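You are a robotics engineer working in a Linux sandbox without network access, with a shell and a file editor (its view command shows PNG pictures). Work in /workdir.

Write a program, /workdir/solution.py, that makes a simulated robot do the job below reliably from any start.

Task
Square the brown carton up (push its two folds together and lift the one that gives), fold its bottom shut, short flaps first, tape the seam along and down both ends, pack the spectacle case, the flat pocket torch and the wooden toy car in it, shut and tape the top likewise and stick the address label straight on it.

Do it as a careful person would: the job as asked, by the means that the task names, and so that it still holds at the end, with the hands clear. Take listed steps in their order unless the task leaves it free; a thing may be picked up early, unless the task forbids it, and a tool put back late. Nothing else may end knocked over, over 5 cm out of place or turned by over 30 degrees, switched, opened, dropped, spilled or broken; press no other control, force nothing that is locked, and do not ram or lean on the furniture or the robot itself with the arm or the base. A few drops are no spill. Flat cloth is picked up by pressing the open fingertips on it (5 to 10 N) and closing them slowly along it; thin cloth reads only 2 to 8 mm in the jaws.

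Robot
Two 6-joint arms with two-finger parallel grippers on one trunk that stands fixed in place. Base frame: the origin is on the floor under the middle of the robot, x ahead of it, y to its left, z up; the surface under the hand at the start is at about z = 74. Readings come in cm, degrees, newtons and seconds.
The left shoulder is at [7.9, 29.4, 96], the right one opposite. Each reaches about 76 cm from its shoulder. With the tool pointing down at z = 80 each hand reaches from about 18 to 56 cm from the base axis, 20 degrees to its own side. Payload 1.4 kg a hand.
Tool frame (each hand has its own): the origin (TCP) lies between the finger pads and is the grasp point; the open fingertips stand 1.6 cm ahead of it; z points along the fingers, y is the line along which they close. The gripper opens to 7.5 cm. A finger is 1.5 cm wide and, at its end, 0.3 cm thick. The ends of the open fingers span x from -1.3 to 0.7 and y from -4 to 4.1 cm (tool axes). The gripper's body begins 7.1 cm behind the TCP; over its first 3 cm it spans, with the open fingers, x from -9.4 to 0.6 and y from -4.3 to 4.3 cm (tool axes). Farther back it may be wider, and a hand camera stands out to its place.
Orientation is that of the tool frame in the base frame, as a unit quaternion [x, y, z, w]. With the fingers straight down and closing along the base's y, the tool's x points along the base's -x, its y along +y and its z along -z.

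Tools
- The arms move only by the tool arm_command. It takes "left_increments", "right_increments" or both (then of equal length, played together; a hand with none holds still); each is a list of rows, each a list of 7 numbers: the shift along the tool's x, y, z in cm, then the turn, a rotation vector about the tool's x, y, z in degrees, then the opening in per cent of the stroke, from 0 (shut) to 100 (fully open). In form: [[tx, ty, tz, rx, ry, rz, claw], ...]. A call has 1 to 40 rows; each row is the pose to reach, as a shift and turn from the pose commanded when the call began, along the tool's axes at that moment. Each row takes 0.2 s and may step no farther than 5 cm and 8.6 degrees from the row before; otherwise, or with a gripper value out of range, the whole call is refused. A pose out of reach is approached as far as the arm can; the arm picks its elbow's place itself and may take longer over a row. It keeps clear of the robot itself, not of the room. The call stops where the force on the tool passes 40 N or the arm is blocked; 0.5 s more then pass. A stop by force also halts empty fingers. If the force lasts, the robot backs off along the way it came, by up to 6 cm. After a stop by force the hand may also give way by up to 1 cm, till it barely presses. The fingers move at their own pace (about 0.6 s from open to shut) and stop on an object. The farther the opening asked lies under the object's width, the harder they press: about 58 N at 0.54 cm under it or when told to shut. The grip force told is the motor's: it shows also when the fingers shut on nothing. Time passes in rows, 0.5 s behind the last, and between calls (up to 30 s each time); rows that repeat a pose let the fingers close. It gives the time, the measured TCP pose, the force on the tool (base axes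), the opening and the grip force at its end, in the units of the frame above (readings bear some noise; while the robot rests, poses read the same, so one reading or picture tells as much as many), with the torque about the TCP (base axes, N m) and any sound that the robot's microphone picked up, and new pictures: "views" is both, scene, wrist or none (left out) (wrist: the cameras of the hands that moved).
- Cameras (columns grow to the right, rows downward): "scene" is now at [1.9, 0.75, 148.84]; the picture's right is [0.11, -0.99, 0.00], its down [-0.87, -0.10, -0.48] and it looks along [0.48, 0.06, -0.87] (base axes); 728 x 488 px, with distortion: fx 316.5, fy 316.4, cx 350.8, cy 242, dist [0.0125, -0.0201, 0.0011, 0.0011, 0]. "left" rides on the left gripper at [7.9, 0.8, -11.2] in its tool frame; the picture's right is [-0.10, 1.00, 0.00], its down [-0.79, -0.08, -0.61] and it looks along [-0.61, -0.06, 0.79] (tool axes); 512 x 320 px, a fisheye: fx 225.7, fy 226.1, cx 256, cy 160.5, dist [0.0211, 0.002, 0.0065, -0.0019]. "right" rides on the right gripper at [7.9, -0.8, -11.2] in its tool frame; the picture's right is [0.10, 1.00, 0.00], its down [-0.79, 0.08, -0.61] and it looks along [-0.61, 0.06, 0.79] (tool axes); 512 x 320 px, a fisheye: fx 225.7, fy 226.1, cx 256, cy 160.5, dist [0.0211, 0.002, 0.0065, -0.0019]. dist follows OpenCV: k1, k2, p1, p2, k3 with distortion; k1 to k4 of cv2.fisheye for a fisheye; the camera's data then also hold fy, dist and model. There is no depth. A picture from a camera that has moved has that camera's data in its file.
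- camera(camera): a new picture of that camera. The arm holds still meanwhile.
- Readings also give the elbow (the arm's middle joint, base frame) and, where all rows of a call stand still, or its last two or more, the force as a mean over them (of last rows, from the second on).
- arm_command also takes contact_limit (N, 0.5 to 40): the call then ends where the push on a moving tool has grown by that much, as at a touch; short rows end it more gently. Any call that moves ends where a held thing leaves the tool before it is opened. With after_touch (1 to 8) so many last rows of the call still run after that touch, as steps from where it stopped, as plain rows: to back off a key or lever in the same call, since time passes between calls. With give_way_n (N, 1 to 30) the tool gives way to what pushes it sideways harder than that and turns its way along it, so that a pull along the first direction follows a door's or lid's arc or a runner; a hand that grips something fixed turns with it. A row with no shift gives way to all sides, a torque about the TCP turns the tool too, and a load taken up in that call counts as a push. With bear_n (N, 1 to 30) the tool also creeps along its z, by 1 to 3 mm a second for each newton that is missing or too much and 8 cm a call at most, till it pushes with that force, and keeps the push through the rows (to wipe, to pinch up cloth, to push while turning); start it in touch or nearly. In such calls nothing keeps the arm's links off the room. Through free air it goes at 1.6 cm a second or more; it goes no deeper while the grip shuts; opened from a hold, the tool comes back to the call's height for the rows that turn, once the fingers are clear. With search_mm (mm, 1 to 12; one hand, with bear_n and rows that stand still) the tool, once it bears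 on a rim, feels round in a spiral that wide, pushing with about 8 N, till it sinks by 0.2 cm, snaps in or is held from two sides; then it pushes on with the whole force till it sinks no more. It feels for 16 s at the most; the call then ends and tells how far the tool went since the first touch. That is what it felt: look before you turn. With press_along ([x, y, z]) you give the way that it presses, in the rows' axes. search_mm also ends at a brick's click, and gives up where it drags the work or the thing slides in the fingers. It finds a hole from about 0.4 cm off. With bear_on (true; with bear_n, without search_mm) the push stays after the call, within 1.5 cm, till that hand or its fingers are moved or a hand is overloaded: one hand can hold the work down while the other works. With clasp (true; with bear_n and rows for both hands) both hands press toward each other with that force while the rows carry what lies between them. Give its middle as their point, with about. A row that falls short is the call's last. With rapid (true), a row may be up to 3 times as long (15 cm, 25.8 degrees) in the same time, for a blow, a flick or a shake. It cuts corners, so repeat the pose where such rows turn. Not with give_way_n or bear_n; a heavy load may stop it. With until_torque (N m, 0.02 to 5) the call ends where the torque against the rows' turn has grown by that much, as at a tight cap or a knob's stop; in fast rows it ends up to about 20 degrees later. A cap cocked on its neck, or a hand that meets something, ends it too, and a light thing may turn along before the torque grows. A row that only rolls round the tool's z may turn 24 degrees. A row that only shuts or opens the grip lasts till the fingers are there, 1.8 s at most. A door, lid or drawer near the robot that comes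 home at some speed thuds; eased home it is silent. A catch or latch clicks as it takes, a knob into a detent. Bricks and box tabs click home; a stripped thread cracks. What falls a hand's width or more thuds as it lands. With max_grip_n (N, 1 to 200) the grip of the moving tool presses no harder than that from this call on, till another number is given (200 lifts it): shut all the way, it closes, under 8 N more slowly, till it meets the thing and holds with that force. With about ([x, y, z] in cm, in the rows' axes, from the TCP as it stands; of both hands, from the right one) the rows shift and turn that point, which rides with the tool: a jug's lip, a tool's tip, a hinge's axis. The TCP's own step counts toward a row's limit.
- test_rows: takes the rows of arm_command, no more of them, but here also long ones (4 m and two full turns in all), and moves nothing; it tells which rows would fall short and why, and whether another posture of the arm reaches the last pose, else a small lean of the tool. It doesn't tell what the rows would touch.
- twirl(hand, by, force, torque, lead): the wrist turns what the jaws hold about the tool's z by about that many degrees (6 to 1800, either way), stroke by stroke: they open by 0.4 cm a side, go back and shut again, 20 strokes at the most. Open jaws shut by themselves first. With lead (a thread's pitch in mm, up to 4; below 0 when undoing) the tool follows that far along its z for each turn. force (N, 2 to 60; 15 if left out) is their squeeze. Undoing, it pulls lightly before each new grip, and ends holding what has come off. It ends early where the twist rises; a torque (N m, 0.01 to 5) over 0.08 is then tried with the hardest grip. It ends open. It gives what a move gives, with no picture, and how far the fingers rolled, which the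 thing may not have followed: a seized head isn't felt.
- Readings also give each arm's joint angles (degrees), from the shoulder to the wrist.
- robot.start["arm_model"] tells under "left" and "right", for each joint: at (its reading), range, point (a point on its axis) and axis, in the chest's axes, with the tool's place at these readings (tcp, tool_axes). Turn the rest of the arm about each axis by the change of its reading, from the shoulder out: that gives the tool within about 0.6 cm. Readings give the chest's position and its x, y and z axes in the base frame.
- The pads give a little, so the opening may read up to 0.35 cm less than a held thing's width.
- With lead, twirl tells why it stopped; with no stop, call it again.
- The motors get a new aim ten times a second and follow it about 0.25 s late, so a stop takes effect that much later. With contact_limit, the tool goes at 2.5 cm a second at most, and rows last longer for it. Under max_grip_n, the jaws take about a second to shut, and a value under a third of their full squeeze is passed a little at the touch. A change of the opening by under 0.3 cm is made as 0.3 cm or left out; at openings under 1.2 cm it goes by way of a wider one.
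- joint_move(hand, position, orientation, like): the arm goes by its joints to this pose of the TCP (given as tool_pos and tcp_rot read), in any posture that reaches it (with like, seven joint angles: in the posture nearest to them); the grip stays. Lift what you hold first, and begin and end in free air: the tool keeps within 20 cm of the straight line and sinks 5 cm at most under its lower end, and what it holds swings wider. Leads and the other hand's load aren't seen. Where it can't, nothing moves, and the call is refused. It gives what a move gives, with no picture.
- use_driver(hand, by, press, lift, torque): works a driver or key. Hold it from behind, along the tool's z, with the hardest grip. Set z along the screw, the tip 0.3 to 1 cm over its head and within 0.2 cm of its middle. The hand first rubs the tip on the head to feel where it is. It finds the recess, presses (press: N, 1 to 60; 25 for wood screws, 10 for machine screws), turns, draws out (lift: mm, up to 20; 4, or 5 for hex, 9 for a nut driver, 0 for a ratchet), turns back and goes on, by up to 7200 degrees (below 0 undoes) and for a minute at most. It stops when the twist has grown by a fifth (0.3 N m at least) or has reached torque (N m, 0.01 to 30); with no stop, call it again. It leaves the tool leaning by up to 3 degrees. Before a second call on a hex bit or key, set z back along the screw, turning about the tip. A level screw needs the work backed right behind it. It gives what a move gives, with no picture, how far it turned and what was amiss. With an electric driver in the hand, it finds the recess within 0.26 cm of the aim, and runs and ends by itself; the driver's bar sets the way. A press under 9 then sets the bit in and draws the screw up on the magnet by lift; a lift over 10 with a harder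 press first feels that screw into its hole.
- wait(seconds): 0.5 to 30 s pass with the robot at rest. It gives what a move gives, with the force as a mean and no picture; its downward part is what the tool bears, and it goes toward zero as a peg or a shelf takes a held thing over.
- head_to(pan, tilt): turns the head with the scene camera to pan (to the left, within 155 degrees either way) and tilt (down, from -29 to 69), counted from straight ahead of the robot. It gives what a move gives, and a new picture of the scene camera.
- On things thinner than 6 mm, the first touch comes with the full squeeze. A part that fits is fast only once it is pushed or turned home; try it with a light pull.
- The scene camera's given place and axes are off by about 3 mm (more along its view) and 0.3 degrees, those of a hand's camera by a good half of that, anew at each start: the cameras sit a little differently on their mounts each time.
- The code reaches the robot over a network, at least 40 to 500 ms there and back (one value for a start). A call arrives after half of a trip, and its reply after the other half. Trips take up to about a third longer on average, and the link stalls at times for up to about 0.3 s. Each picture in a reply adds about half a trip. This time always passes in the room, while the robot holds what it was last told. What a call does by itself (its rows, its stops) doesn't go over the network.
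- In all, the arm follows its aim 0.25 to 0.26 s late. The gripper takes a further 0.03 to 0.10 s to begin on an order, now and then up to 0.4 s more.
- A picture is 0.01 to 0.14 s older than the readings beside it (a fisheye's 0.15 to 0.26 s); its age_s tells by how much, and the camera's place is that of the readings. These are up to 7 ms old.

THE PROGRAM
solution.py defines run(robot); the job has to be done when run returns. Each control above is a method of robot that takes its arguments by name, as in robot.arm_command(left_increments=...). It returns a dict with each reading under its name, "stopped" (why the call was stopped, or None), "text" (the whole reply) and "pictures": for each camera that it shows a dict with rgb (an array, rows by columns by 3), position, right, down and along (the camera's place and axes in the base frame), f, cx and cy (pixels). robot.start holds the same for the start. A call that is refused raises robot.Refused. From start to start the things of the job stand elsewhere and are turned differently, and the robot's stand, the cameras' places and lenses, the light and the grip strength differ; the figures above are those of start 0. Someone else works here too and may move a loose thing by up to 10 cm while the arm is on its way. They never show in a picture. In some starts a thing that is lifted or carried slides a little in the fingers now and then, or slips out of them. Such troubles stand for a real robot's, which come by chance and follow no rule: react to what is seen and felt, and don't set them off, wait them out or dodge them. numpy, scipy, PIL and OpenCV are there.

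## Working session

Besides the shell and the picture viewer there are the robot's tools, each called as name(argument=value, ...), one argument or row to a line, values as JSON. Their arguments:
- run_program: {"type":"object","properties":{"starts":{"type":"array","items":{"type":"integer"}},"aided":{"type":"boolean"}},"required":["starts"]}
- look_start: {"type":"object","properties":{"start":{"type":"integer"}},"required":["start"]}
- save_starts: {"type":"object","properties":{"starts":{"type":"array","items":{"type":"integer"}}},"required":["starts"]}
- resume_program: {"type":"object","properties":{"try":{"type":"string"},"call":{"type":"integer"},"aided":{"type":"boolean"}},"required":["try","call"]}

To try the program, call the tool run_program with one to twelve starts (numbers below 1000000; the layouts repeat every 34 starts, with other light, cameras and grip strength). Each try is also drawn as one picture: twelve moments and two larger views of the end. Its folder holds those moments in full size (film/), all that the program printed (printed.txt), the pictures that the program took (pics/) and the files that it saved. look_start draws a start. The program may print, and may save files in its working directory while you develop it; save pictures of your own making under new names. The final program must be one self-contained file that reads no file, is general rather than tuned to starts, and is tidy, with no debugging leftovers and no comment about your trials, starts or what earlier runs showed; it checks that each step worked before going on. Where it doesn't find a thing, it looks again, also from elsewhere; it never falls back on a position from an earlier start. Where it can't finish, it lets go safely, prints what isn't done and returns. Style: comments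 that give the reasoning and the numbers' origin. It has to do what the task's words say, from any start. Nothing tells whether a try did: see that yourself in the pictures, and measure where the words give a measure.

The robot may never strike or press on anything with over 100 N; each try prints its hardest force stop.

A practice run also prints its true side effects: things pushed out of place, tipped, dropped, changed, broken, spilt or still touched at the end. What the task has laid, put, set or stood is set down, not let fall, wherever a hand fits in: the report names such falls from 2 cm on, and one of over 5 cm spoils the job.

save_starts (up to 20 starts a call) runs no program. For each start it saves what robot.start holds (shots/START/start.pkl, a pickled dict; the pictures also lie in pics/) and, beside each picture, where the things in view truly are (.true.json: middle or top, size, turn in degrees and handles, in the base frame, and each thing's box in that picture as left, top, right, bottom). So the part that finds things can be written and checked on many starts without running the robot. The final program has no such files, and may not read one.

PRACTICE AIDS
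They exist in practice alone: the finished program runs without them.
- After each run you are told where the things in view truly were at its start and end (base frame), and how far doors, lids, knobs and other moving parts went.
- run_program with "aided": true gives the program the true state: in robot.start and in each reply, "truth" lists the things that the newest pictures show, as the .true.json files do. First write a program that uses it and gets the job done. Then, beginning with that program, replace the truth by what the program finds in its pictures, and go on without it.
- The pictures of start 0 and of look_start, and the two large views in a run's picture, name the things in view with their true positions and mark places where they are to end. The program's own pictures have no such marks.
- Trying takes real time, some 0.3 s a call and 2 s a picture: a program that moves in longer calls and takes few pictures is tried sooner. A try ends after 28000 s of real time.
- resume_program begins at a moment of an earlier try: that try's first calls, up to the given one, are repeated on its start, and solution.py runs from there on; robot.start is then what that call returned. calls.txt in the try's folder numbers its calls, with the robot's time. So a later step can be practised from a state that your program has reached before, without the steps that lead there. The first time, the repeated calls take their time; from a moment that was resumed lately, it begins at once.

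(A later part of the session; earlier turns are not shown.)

```bash
cd /workdir && cat src/steps1.py src/steps2.py
```

```text
# ---------------------------------------------------------------- keeping track
# Both arms turned out to the sides, and head poses (pan, tilt). From the first, the whole table shows.
PARKED = {hand: chain(hand, vec(yaw, -5, 5, 80, 0, 0))[0] for hand, yaw in zip(HANDS, (82, -82))}
HEAD_POSES = [(-12, 58), (20, 55), (-40, 55), (-12, 40)]
OPEN = 7.5


class Job(Arms):
    """The arms, and what is known about the things on the table."""

    def __init__(self, robot):
        super().__init__(robot)
        self.places, self.colours, self.head = {}, {}, None
        self.outline = self.carton = self.bench = self.gun_home = self.gun_spot = None
        self.reserved = np.zeros((0, 4))  # balls round what the coming moves will sweep over

    def put(self, name, T):
        self.places[name], self.blocks[name] = T, KINDS[name].blocks(T)

    def remove(self, name):
        self.places.pop(name, None)
        self.blocks.pop(name, None)

    def put_carton(self, carton):
        self.remove("carton")
        self.carton, self.blocks["carton"] = carton, carton.hull()

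    def reserve(self, spheres=np.zeros((0, 4))):
        self.reserved = spheres[spheres[:, 2] - spheres[:, 3] < TABLE + 8]

    def others(self, *names):
        return [block for name, blocks in self.blocks.items() if name not in names for block in blocks]

    def inside_edge(self, points):
        """How far the points all are within the table's edge."""
        return min(cv2.pointPolygonTest(self.outline, (float(p[0]), float(p[1])), True) for p in points)

    def park(self, *hands):
        for hand in hands:
            if gap(self.aim[hand], PARKED[hand])[0] > 1:
                self.travel(hand, PARKED[hand])

    def look(self, camera="scene", head=HEAD_POSES[0]):
        if camera == "scene" and head != self.head:
            reply, self.head = self.call("head_to", pan=head[0], tilt=head[1]), head
        else:
            reply = self.call("camera", camera=camera)
        pic = reply["pictures"][camera]
        colour = table_colour(pic["rgb"])
        if colour is not None:
            self.colours[camera] = colour
        if not self.colours:
            raise Failed("cannot see the table")
        colour = self.colours.get(camera, next(iter(self.colours.values())))
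        return Sight(pic, colour, self.at(camera)[:3, 3] if camera in HANDS else None)

    def find(self, name, sight):
        """Looks for a thing where no other one is known to be. Tells whether it showed."""
        known = self.places.get(name)
        if sight.fisheye:
            allowed = sight.draw([prism(known, circle(0, 0, 32), 0, 0)]) > 0
        else:
            allowed = grown(sight.draw([prism(pose(TABLE * Z), self.outline[:, 0], 0, 0)]), 3)
        solids = [solid for n, T in self.places.items() if n != name for solid in KINDS[n].solids(T)]
        if solids:
            allowed &= ~grown(sight.draw(solids), 3)
        T = KINDS[name].find(sight, allowed)
        if T is not None:
            # The goods are the same from either end: keep the end that was meant.
            turn = 180 if name in GOODS and known is not None and T[:3, 0] @ known[:3, 0] < 0 else 0
            self.put(name, T @ pose(0 * Z, rot(Z, turn)))
        return T is not None

    def search(self, *names):
        """Looks for things with the head, from pose to pose and with the free arms out of the way."""
        self.park(*[hand for hand in HANDS if not len(self.load[hand])])
        for head in HEAD_POSES:
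            sight = self.look(head=head)
            if self.outline is None:
                self.outline = sight.table()
            names = [name for name in names if not self.find(name, sight)]
            if not names:
                return
        raise Failed("cannot find the " + ", ".join(names))

    def see_carton(self, guess, shear=0, around=1.5):
        """Fits the carton's place on the table, and its shear within so many degrees. None if it doesn't fit."""
        def model(x, y, yaw, more=0):
            return guess.but(shear=guess.shear + more).moved(vec(x, y, 0), yaw).resting()

        for head in HEAD_POSES[:3]:
            sight = self.look(head=head)
            hidden = sight.behind(np.vstack([self.body(hand) for hand in HANDS]), 0.7) & ~sight.mask("table")
            score = np.where(sight.mask("card", "tape"), 1.0, np.where(hidden | sight.mask("red", "blue", "lime"), 0.0, -1.0))
            shifts = np.linspace(-around, around, 2 * int(around / 2.5) + 1)
            shears = [(more,) for more in np.linspace(-shear, shear, 5)] if shear else [()]
            starts = [(x, y, 0, *more) for x in shifts for y in shifts for more in shears]
            found, share, against = sight.fit(score, lambda *p: model(*p).panels(), starts, (2, 2, 8, 10)[:len(starts[0])])
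            drawn = sight.draw(model(*found).panels())
            known = [solid for name, T in self.places.items() for solid in KINDS[name].solids(T)]
            beside = sight.mask("card") & grown(drawn, 20) & ~grown(drawn | sight.draw(known), 2)
            if TRACE: print("      fit %.2f %.2f %.3f" % (share, against, beside.sum() / drawn.sum()))
            if share > 0.4 and against < 0.08 and beside.sum() < 0.06 * drawn.sum():
                self.put_carton(model(*found))
                return self.carton
        return self.see_carton(guess, shear, 10) if around < 10 else None


def choose_bench(job):
    """Where the carton is to stand for folding and taping.

    By the joints' ranges, the right hand can draw the tape gun along a seam that heads -57 degrees through (46, -23)
    while the left one holds the flaps; nearer to the robot, the seam has to be farther right and more across.
    The place gives way to the table's edge, the feeder and the leaflet.
    """
    def place(nearer, aside, turn):
        return lying(46 - nearer, -23 - 0.4 * nearer + aside, -57 - 0.7 * nearer + turn)

    def worth(nearer, aside, turn):
        body = Block(place(nearer, aside, turn) @ pose(10 * Z), (LENGTH + 0.7, WIDTH + 0.7, 20))
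        free = room(body.balls(), job.blocks["label"] + job.blocks["leaflet"])
        edge = job.inside_edge(corners(body))
        return min(free, 6) + 2 * min(edge, 1) - 0.25 * abs(nearer) - 0.3 * abs(aside) - 0.2 * abs(turn)

    return place(*max(itertools.product(range(-3, 9), (-4, -2, 0, 2, 4), (-5, 0, 5)), key=lambda choice: worth(*choice)))


def bench_room(job):
    """The part of the table that the carton takes up at the bench, with room for shearing it and for the tape gun."""
    return Block(job.bench @ pose(-1.5 * X), (41, 23, 40))


# ---------------------------------------------------------------- loose things
HOVER = 4.5  # the finger ends then pass 2 cm over the tallest of the goods


def good_grip(end, lean, along=0.0, side=0.0):
    """The hand across a thing's width, leaning toward one end, with the finger ends 1.1 cm over the table."""
    R = rot(X, side) @ frame(vec(end * sin(lean), 0, -cos(lean)), x=-end * X)
    return pose([-end * along, 0, 1.1 + 1.6 * cos(lean) + 0.6 * sin(abs(lean)) + 3.5 * sin(abs(side))], R)


def gun_grip(lean, along, flip, side=0.0):
    """The hand on the gun's handle, leaning toward the roller. With flip -1 the camera is on the roller's side."""
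    return pose([along, HANDLE_Y, -0.3 + sin(abs(side))], rot(X, side) @ frame(vec(sin(lean), 0, -cos(lean)), y=flip * Y))


# Only with this grip, near the roll and with the camera forward, does the wrist reach all along the seam.
TAPING_GRIP = gun_grip(20, -19.5, -1)


def come_down(T):
    return [shifted(T, HOVER * Z), T]


def take(job, name, plan, widths, force):
    """Picks a thing up and gives the hand and its grip, which plan(place) chooses.

    The hand's own camera has the last word, as the thing may have been moved and the hand is not quite where it reads.
    """
    for _ in range(6):
        place = job.places[name]
        hand, grip = plan(place)
        job.opening[hand] = OPEN
        job.travel(hand, come_down(place @ grip)[0])
        if not job.find(name, job.look(hand)):
            job.search(name)
            continue
        if differ(job.places[name] @ grip, place @ grip, 2.5, 15):
            continue
        over, goal = come_down(job.places[name] @ grip)
        job.settle({hand: over}, turn=True)
        job.move(hand, job.ahead(hand, goal), step=1.2)
        job.settle({hand: goal}, 0.4)
        job.jaws(hand, 0, max_grip_n=force)
        if widths[0] < job.width(hand) < widths[1]:
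            job.remove(name)
            job.load[hand] = filled(KINDS[name].blocks(inv(grip) @ pose(0 * Z)))
            return hand, grip
        let_go(job, hand)
    raise Failed("cannot get hold of the " + name)


def let_go(job, hand, opening=OPEN, rise=HOVER + 1):
    job.jaws(hand, opening, max_grip_n=200)
    job.load[hand] = job.load[hand][:0]
    job.move(hand, shifted(job.aim[hand], rise * Z))


def set_down(job, name, hand, grip, place):
    over, goal = come_down(place @ grip)
    job.travel(hand, over, step=3, turn=6)
    job.move(hand, shifted(goal, 1.2 * Z), step=1.5)
    job.move(hand, shifted(job.ahead(hand, goal), -0.1 * Z), step=0.6, hold=1)
    let_go(job, hand)
    job.put(name, place)
    job.park(hand)


def again_if_lost(step):
    """Repeats a step with a loose thing if that slipped out of the fingers, once it is found again."""
    def repeated(job, name, *args):
        for left in range(3, -1, -1):
            try:
                return step(job, name, *args)
            except Stopped:
                holding = [hand for hand in HANDS if len(job.load[hand])]
                if not left or any(job.width(hand) > 1 for hand in holding):
                    raise
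                for hand in holding:
                    let_go(job, hand, rise=2)
                job.search(name)
    return repeated


def good_grips(job, name, place, hand, upright=False):
    """The grips with which a hand can take a good there, the best first, each with its score."""
    found = []
    choices = [(0, 6), [0], [0]] if upright else [(0, 15, 30, 42, 50), (0, 1.5, 3, 4), (0, -12, 12)]
    for end, lean, along, side in itertools.product((1, -1), *choices):
        grip, cost = good_grip(end, lean, along, side), 0.015 * lean + 0.3 * along + 0.08 * abs(side)
        score = min(2.0, job.rate(hand, come_down(place @ grip), OPEN, [name], floor=-3)) - cost
        if score > -4:
            found.append(Plan(score, hand, grip))
    return sorted(found, key=lambda plan: -plan.score)


def take_good(job, name, plan):
    width = GOODS[name][1][1]
    # The car's body is 1.7 cm narrower than its wheels.
    hand, grip = take(job, name, plan, (width - 2.3, width + 0.7), 35)
    job.move(hand, shifted(job.aim[hand], HOVER * Z), step=1.5)
    return hand, grip


def out_of_the_way(job, name, place):
    """How far a thing at this place is from the room that the work needs."""
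    spheres = filled(KINDS[name].blocks(place))
    free = room(spheres, [bench_room(job)])
    return min(free, apart(spheres, job.reserved) - 1) if len(job.reserved) and free > -9 else free


def lies_clear(job, name, place):
    """The gun's handle may jut out over the table's edge, for the gun rests on its roll."""
    blocks = KINDS[name].blocks(place)
    return job.inside_edge(corners(blocks[0])) > 1.5 and room(filled(blocks), job.others(name)) > 2


def moving_plan(job, name, wanted):
    """The hand, the grip and the nearest free spot that is wanted(place) for one of the goods."""
    start, best = job.places[name], Plan(-99.0, None, None)
    spots = [lying(*spot) for spot in itertools.product(range(22, 62, 3), range(-9, 52, 3), range(0, 360, 30))]
    suits = lru_cache(None)(lambda i: lies_clear(job, name, spots[i]) and wanted(spots[i]))
    for score, hand, grip in sorted((plan for hand in HANDS for plan in good_grips(job, name, start, hand)[:6]),
                                    key=lambda plan: -plan.score):
        if score > best.score + 0.5:
            plan = job.choose(hand, lambda i: solve(hand, spots[i] @ grip)[1] > 3 and suits(i) and come_down(spots[i] @ grip),
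                              [range(len(spots))], cost=lambda i: 0.015 * math.dist(spots[i][:2, 3], start[:2, 3]),
                              enough=2.0, opening=OPEN, skip=[name], mates=job.shapes(other(hand), [PARKED[other(hand)]] * 2))
            if min(score, plan.score) > best.score:
                best = Plan(min(score, plan.score), (hand, grip), spots[plan.choice[0]])
    return best


@again_if_lost
def move_good(job, name, wanted):
    plans = []

    def plan(place):
        plans.append(feasible(moving_plan(job, name, wanted), "move the " + name, -4))
        job.park(other(plans[-1].choice[0]))
        return plans[-1].choice

    set_down(job, name, *take_good(job, name, plan), plans[-1].way)


def gun_at(x, y, yaw):
    """The lying gun whose handle is gripped at (x, y)."""
    return lying(x, y, yaw) @ pose([19.5, -HANDLE_Y, GUN_HALF])


def take_gun(job, plan):
    def noted(place):
        job.gun_spot = place
        return "right", plan(place)

    grip = take(job, "tape gun", noted, (1.6, 3.0), 200)[1]
    if job.gun_home is None:
        job.gun_home = job.gun_spot
    job.move("right", shifted(job.aim["right"], (HOVER + 1) * Z), step=1.5)
    return grip


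@again_if_lost
def move_gun(job, name, goals):
    """Lays the gun at the first of the goals that the hand reaches well, with a grip that suits both places.

    Where the handle lies across the arm's reach, the hand has to lean sideways; the jaws then turn the gun with them.
    """
    plans = []

    def plan(place):
        def way(i, lean, along, flip, first, last):
            return come_down(place @ gun_grip(lean, along, flip, first)) + come_down(goals[i] @ gun_grip(lean, along, flip, last))

        def cost(i, lean, along, flip, first, last):
            return 0.1 * i + 0.01 * abs(lean - 20) - 0.15 * (along + 21) + 0.06 * (abs(first) + abs(last))

        choices = [range(len(goals)), range(-10, 51, 10), (-21, -24, -26), (1, -1), (0, -9, 9, -18, 18), (0, -8, 8)]
        plans.append(feasible(job.choose("right", way, choices, cost, enough=1.5, opening=OPEN, skip=[name]), "move the tape gun", -2.5))
        return gun_grip(*plans[-1].choice[1:5])

    take_gun(job, plan)
    i, lean, along, flip, _, last = plans[-1].choice
    set_down(job, name, "right", gun_grip(lean, along, flip, last), goals[i])


def gun_ready(job):
    """The spot nearest to the gun, out of the way, where it can be taken with the taping grip."""
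    start = (job.places["tape gun"] @ TAPING_GRIP)[:2, 3]

    def way(*place):
        gun = gun_at(*place)
        good = solve("right", gun @ TAPING_GRIP)[1] > 4 and lies_clear(job, "tape gun", gun)
        good = good and out_of_the_way(job, "tape gun", gun) > 1.5
        return good and come_down(gun @ TAPING_GRIP) + come_down(gun @ gun_grip(30, -21, 1))

    return job.choose("right", way, [range(20, 50, 2), range(-78, -44, 2), range(-20, 91, 10)], enough=2.0, opening=OPEN,
                      cost=lambda x, y, yaw: 0.02 * math.dist((x, y), start) + 0.005 * abs(yaw), skip=["tape gun"])


def ready_gun(job):
    """Moves the gun out of the way and within reach of the taping grip, unless it lies so."""
    gun = job.places["tape gun"]
    if out_of_the_way(job, "tape gun", gun) < 0 or job.rate("right", come_down(gun @ TAPING_GRIP), OPEN, ["tape gun"]) < 0.6:
        spot = gun_at(*feasible(gun_ready(job), "lay the tape gun ready").choice)
        move_gun(job, "tape gun", [spot])


def make_room(job):
    """Moves aside the loose things that are in the way. Tells whether there were any."""
    names = [name for name in [*GOODS, "tape gun"] if name in job.places and out_of_the_way(job, name, job.places[name]) < 0]
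    for name in sorted(names, key=lambda n: -job.places[n][1, 3]):
        if name in GOODS:
            move_good(job, name, lambda place: out_of_the_way(job, name, place) > 1.5)
        else:
            ready_gun(job)
    return bool(names)


def return_gun(job):
    """Lays the gun back where it was, or as near to that as the hand reaches."""
    home, middle = job.gun_home, apply(job.gun_home, GUN_MIDDLE)
    nearer = unit((BASE["right"] - middle) * vec(1, 1, 0))
    for tries, leeway in enumerate((2, 3.2, 3.6, 4.2)):
        job.search("tape gun")
        if not differ(job.places["tape gun"] @ pose(GUN_MIDDLE), home @ pose(GUN_MIDDLE), leeway, 5.5 * leeway):
            return
        if tries < 3:
            move_gun(job, "tape gun", [shifted(turned(home, Z, turn, middle), by * nearer)
                                       for by in (0, 1.2, 2.4) for turn in (0, -8, -16)])
    raise Failed("the tape gun is not back in its place")
```

```bash
cd /workdir && cat src/steps4.py
```

```text
# ---------------------------------------------------------------- shutting an end
LONG_REST = 41  # where the long flaps spring back to
KEPT = 0.57  # the share of a bend that a crease keeps if it has lasted 10 s


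def iron(p, azimuth, steeper=0):
    """Finger ends at p, pointing down so far that the fingers' slanted edge lies level for 11 cm behind them."""
    return pointing(p, 54 + steeper, azimuth, 180)


@again_if_missed
def bend_right_flap(job):
    """Takes the right short flap by its edge and bends it in as far as the hand fits between the long flaps.

    A push could not begin this: the finger ends slide on the flaps from about 8 degrees on, and the soft tube shears away.
    """
    carton = job.carton

    def way(last, *choice):
        held = [carton.hinge(0, share * last) @ pinch(*choice, reach=7.2) for share in (0, 0.3, 0.55, 0.8, 1)]
        return [shifted(held[0], 4.5 * Z)] + held

    work = [carton.but(shear=90).folded(0, 90).blocks()] * 6
    plan = feasible(job.choose("right", way, [(55, 50, 45), (-3, -1.5, 0, 1.5, 3), range(-30, 31, 10), (1, -1)], enough=2.0,
                               opening=[OPEN] * 2 + [0.4] * 4, skip=["carton"], work=work,
                               cost=lambda last, along, slant, flip: 0.1 * (55 - last)), "bend a short flap")
    grasp_flap(job, "right", OPEN, plan.way[:2])
    job.move("right", *plan.way[2:], step=1.2, turn=4)
    job.call("wait", seconds=10)
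    job.move("right", *plan.way[4:2:-1], step=1.2, turn=5)
    job.put_carton(carton.folded(0, KEPT * plan.choice[0]))
    off_flap(job, "right", 0)


@again_if_missed
def iron_right_flap(job, last):
    """Presses straight down on the bent flap's edge, which needs no second hand. Down between the walls, the
    flap squares the tube, and it keeps it so."""
    carton, first = job.carton.but(shear=90), job.carton.upper[0]
    angles = (first, first, 50, 70, 88, last)
    tips = [carton.on_flap(0, a, FLAP) + 4.3 * carton.seam + up * Z for a, up in zip(angles, (2.5, -0.7, -0.7, -0.7))]
    tips += [carton.on_flap(0, 88, 4.5), carton.on_flap(0, last, 6)]

    def way(swing, steeper):
        return [iron(p, bearing(carton.seam) + swing, steeper * share) for p, share in zip(tips, (0, 0, 0, 0, 0.4, 1))]

    plan = feasible(job.choose("right", way, [(0, -8, 8), (10, 15, 20)], opening=0, skip=["carton"],
                               work=[carton.folded(0, 170).blocks()] * 6, cost=lambda swing, _: 0.05 * abs(swing)), "press a short flap")
    arrive(job, "right", 0, plan.way[0])
    job.move("right", *[job.ahead("right", T) for T in plan.way[1:]], step=1.2)
    job.call("wait", seconds=10)
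    job.move("right", *plan.way[4::-1], step=1.5)
    job.put_carton(carton.folded(0, KEPT * last))


@again_if_missed
def push_left_flap(job, last):
    """The left hand pushes its short flap in, close to the near long flap by which the right hand holds the carton."""
    angles = (-10, 0, 25, 50, 75, 90, last)
    cartons = [job.carton.folded(2, max(a, 0)) for a in angles]

    def way(pitch, steeper, swing, roll):
        found = [pointing(job.carton.on_flap(2, a, 6.3, 3.5, 1.5 if a < 0 else 0.3), pitch + steeper * max(a, 0) / last,
                          bearing(job.carton.seam) - swing, roll) for a in angles]
        return found + [shifted(found[3], 4 * Z)]

    plan = feasible(job.choose("left", way, [(15, 30), (15, 30, 45), (0, 15, 30), range(-90, 91, 45)], opening=0, enough=2.5,
                               cost=lambda pitch, steeper, swing, roll: 0.02 * swing + 0.005 * abs(roll), skip=["carton"],
                               work=[c.blocks() for c in cartons + cartons[3:4]], mates=[job.body("right")] * 8), "fold a short flap")
    arrive(job, "left", 0, plan.way[0])
    pushes = [loaded("left", job.ahead("left", T), (-4 * job.carton.flap(2, a)[2], T[:3, 3])) for T, a in zip(plan.way[2:], angles[2:])]
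    job.move("left", job.ahead("left", plan.way[1]), *pushes, step=1.2)
    job.call("wait", seconds=5)
    job.move("left", *plan.way[5:2:-1], plan.way[-1], step=1.5)
    job.put_carton(job.carton.folded(2, KEPT * last))


@again_if_missed
def pinch_long_flap(job, k):
    """Takes a long flap near its left end, from along its crease, and gives the hand's pose for any angle of it."""
    carton, toward = job.carton, (1 if k == 1 else -1)
    first = carton.upper[k]

    def held(angle, slant, flip):
        return carton.hinge(k, angle) @ pinch(8.7 * toward, -slant * toward, flip, 5.5)

    def way(*choice):
        return [drawn_back(held(first, *choice), 5.5)] + [held(angle, *choice) for angle in (first, 30, 55, 78)]

    shut = carton.folded(0, 90).folded(2, 90)
    work = [shut.folded(k, a).blocks() for a in (first, first, 30, 55, 70)]
    plan = feasible(job.choose("left", way, [(90, 80, 70, 60, 50), (1, -1)], opening=[5, 5, 1, 1, 1], skip=["carton"],
                               work=work, mates=[job.body("right")] * 5, cost=lambda slant, flip: 0.1 * (90 - slant)),
                    "take a long flap", -2)
    grasp_flap(job, "left", 5.5, plan.way[:2])
    return lambda angle: held(angle, *plan.choice)


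def spread_near_flap(job):
    """The right hand bends its flap out of the way and leaves it."""
    grip = inv(job.carton.hinge(3)) @ job.aim["right"]
    job.move("right", *[job.carton.hinge(3, SPREAD * share) @ grip for share in (0.5, 1)], step=1.2, turn=5, hold=8)
    job.put_carton(job.carton.folded(3, 0.45 * SPREAD))
    job.move("right", job.carton.hinge(3) @ grip, step=1.2, turn=5)
    off_flap(job, "right", 3)


def hold_short_flaps(job, held):
    """Lays the slanted edge of the right hand's fingers across both short flaps and presses them level.

    Left as they spring back, they would jam the first long flap.
    """
    carton = job.carton
    level = carton.middle + (HEIGHT / 2 - 0.1) * Z

    def way(swing, lean, aside):
        edge = level - aside * carton.across
        T = turned(iron(edge + 5.6 * heading(bearing(carton.seam) + swing), bearing(carton.seam) + swing), carton.seam, lean, edge)
        return [shifted(T, up * Z) for up in (11, 6, 0)]

    work = [carton.blocks()] + [carton.folded(0, 120).folded(2, 120).folded(1, a).blocks() for a in (0, 20)]
    plan = feasible(job.choose("right", way, [(0, 8, 16), (0, 10, 20), (0, 1, 2, 3)], opening=0, skip=["carton"], work=work,
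                               mates=job.shapes("left", [held(32)] * 3), cost=lambda swing, lean, aside: 0.02 * (swing + lean)),
                    "hold the short flaps")
    job.opening["right"] = 0
    job.travel("right", plan.way[0])
    low = job.ahead("right", plan.way[2])
    job.move("right", loaded("right", low, (-7 * Z, level)), step=1.2, hold=2)
    return plan.way[0]


def finish_long_flap(job, k, held, start):
    """Folds as far as the finger under the flap allows, and waits there: a crease keeps more of a bend that lasts."""
    job.move("left", *[held(a) for a in np.linspace(start, 79, 6)[1:]], step=1.2, turn=4)
    job.call("wait", seconds=10)
    job.move("left", held(60), held(LONG_REST), step=1.2, turn=5)
    job.put_carton(job.carton.folded(k, LONG_REST))
    steer(job, "left")
    job.jaws("left", 3)
    job.move("left", drawn_back(job.aim["left"], 6), step=1.5)
    see_again(job)


def looks_shut(job):
    """Whether the dark gap between the short flaps is covered."""
    carton, sight = see_again(job), job.look()
    middle = sight.draw([prism(carton.T, oblong(7, WIDTH - 4), *[HEIGHT / 2 + CARD] * 2)]) > 0
    middle &= ~sight.behind(job.body("left"), 0.5)
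    dark = sight.light < np.percentile(sight.light[sight.mask("card") & grown(middle, 30)], 80) - 1.0
    if TRACE: print("   dark", (dark & middle).sum(), middle.sum())
    return np.count_nonzero(dark & middle) <= 0.15 * np.count_nonzero(middle)


@again_if_missed
def press_long_flaps(job):
    """Presses the long flaps down with a finger on each, near their left ends, and stays there."""
    carton = job.carton
    shut = carton.but(upper=None)
    top = carton.middle + (HEIGHT / 2 + CARD) * Z - 7 * carton.seam
    plan = feasible(job.choose("left", lambda pitch: [pointing(top + up * Z, pitch, bearing(carton.seam)) for up in (7.5, 0)],
                               [(25, 35, 45, 55)], cost=lambda pitch: 0.02 * abs(pitch - 38), opening=OPEN, skip=["carton"],
                               work=[carton.blocks(), shut.blocks()]), "press the long flaps")
    arrive(job, "left", OPEN, plan.way[0])
    job.settle({"left": plan.way[0]}, turn=True)
    low = job.ahead("left", plan.way[1])
    job.move("left", low, loaded("left", low, (-16 * Z, top)), step=1, hold=2)
    # Nearer to the seam the fingers have more lever on the flaps.
    job.opening["left"] = 3
    job.move("left", loaded("left", low, (-14 * Z, top)), hold=4)
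    job.put_carton(shut)
    if job.tip("left")[2] > top[2] + 1.6 or not looks_shut(job):
        job.move("left", low, plan.way[0], step=1.5)
        job.put_carton(carton)
        see_again(job)
        raise Missed("the long flaps do not go down")


def shut_end(job):
    """Short flaps, then long flaps."""
    bend_right_flap(job)
    see_again(job, 8)
    # The goods leave room for the flaps to go 16 degrees past level.
    last = 106 if job.carton.lower is None else 120
    iron_right_flap(job, last)
    see_again(job)
    take_near_flap(job, [at_bench(job, job.carton, 90)])
    steer(job, "right")
    push_left_flap(job, last)
    held = pinch_long_flap(job, 1)
    spread_near_flap(job)
    see_again(job)
    above = hold_short_flaps(job, held)
    job.move("left", held(15), held(32), step=1.2, turn=4)
    job.move("right", above, step=2)
    job.put_carton(job.carton.folded(0, 88).folded(2, 88))
    job.park("right")
    finish_long_flap(job, 1, held, 32)
    finish_long_flap(job, 3, pinch_long_flap(job, 3), job.carton.upper[3])


# ---------------------------------------------------------------- taping
END = LENGTH / 2 + CARD + ROLLER  # from the carton's middle to the roller on an end wall
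TAIL = 5.0  # the tape goes this far down the ends, as on the leaflet


class Seam:
    """The roller's place is given by how far it is along the seam, from the middle toward the left end, and how high
    over the top. The gun hangs nose down and leans back by so many degrees."""

    def __init__(self, carton):
        self.top, self.way = carton.middle + (HEIGHT / 2 + CARD) * Z, -carton.seam

    def hand(self, along, height, lean, forward=0.0, down=0.0):
        """The command for that pose of the gun, with these pushes (N) at the roller."""
        nose = self.way * sin(lean) - Z * cos(lean)
        G = pose(self.top + along * self.way + height * Z, frame(cross(Z, self.way), x=nose))
        return loaded("right", G @ TAPING_GRIP, (forward * self.way - down * Z, G[:3, 3]), (GUN_WEIGHT * Z, apply(G, GUN_MIDDLE)))

    def roller(self, job):
        p = (job.at("right") @ inv(TAPING_GRIP))[:3, 3] - self.top
        return p @ self.way, p[2]


def pin_plan(job, seam, lean):
    """The left finger ends on the far long flap, clear of the gun's way over the left half."""
    run = [(1, ROLLER, -10), (5, ROLLER, -25), (8, ROLLER, lean), (END + 1, 0, lean), (END, -TAIL, lean), (END + 5, -TAIL, lean + 20)]
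    mates = job.shapes("right", [seam.hand(*stage) for stage in run])
    carton = job.carton

    def way(along, pitch, azimuth, roll):
        return [pointing(seam.top + along * seam.way + 5.8 * carton.across, pitch, azimuth, roll)] * len(run)

    return feasible(job.choose("left", way, [(-2, 2, 6, 9), (20, 35, 50), range(-125, -39, 15), (0, -45, 45, -90, 90)],
                               cost=lambda along, pitch, azimuth, roll: 0.003 * abs(roll) + 0.02 * abs(along - 3), opening=0,
                               skip=["carton"], work=[carton.blocks()] * len(run), mates=mates), "hold the carton for the tape", -2)


def draw_tape(job):
    """Up the right end, along the seam and down the left end, where the blade cuts the tape.

    Tells whether it sounded like one strip: the tape rips as it is laid and snaps where a strip ends.
    """
    seam = Seam(job.carton)
    stages = [(8, ROLLER), (END, -1), (END, -TAIL)]
    lean = next((a for a in (-52, -49, -46) if all(solve("right", seam.hand(*s, a, -2.5))[1] > 3 for s in stages)), -44)
    pin = pin_plan(job, seam, lean).way[0]

    def go(*stages, step=0.6, **options):
        job.move("right", *[seam.hand(*stage) for stage in stages], step=step, turn=3, **options)
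        if TRACE: print("   go", np.round(stages[-1], 1), np.round(seam.roller(job), 1), true_roller(job, seam), job.now["text"].partition("heard:")[2].split("\n")[0])
        return seam.roller(job)

    # The wrist gives 1.4 cm a newton along the seam, so a push finds the wall wherever it exactly is. The tape
    # needs about 3 N to stick.
    job.travel("right", seam.hand(-END - 5, -TAIL - 0.5, 8), step=2.5, turn=5)
    job.heard.clear()
    wall = go((-END, -TAIL - 0.5, 8, 3), step=1, hold=2)[0]
    wall = go((wall, -TAIL - 0.5, 8, 4), hold=1)[0]
    go((wall, -2, 8, 4))
    begun = "rip" in job.heard
    for height in np.arange(-1.6, 3.7, 0.4):
        if go((wall, height, 8, 3.5))[0] > wall + 1.5:
            break
    else:
        raise Failed("the roller did not get over the carton's edge")
    level = go((-7, height, 3, 0, 4), (-4, height, -3, 0, 4))[1]
    level = go((1, level, -10, 0, 5))[1]
    # Half the seam holds the flaps, so the left hand can make way.
    job.move("left", shifted(job.at("left"), 2 * Z + 2 * seam.way), shifted(job.at("left"), 5 * Z + 6 * seam.way))
    job.opening["left"] = 0
    job.travel("left", shifted(pin, 4 * Z))
    job.move("left", loaded("left", job.ahead("left", pin), (-16 * Z, apply(pin, TIP))), step=1, hold=2)
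    # The roller is up to 2 cm from where it reads, and that changes with the lean. So the gun takes the lean for
    # the end wall while it still feels the top.
    end = END + np.clip(wall + END, -1.5, 1.5)
    for along, tilt in ((4, -24), (6, -38), (7.5, lean)):
        level = go((end - END + along, level, tilt, 0, 5))[1]
    under = level - ROLLER
    go((end - 0.5, level, lean, 0, 5.5), step=0.4)
    go((end + 1, under - 1, lean))
    end = go((end - 1.5, under - 1, lean, -3), hold=2)[0]
    go((end, under - 0.7, lean, -4.5), hold=2)
    go((end, under - TAIL, lean, -4))
    whole = begun and "snap" not in job.heard
    job.heard.clear()
    for tilt in range(lean + 8, -5, 6):
        go((end, under - TAIL, tilt, -3.5))
        if "snap" in job.heard:
            break
    go((end + 6, under - TAIL, tilt), (end + 6, 6, tilt / 2), step=1.5)
    job.move("left", shifted(job.at("left"), 5 * Z))
    return whole and "snap" in job.heard


def tape_shows(job):
    """Whether the head sees tape on every centimetre of the seam and of the first 3 cm down the left end."""
    carton, sight = job.carton, job.look()
    top = carton.middle + (HEIGHT / 2 + CARD) * Z
    spots = [top + along * carton.seam for along in range(-10, 11)]
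    spots += [top - (LENGTH / 2 + CARD) * carton.seam - down * Z for down in (0, 1, 2, 3)]
    px = sight.project([[p + aside * carton.across for aside in (-1, 0, 1)] for p in spots]).round().astype(int)
    return bool(sight.mask("tape")[px[..., 1], px[..., 0]].any(1).all())


def tape_seam(job):
    """Tapes the folded end while the left hand holds it shut, and goes over it again if the strip has a gap."""
    for _ in range(3):
        take_gun(job, lambda place: TAPING_GRIP)
        press_long_flaps(job)
        whole = draw_tape(job)
        set_down(job, "tape gun", "right", TAPING_GRIP, job.gun_spot)
        job.park("left")
        see_again(job)
        if whole and tape_shows(job):
            return
    raise Failed("the tape does not cover the seam")
```

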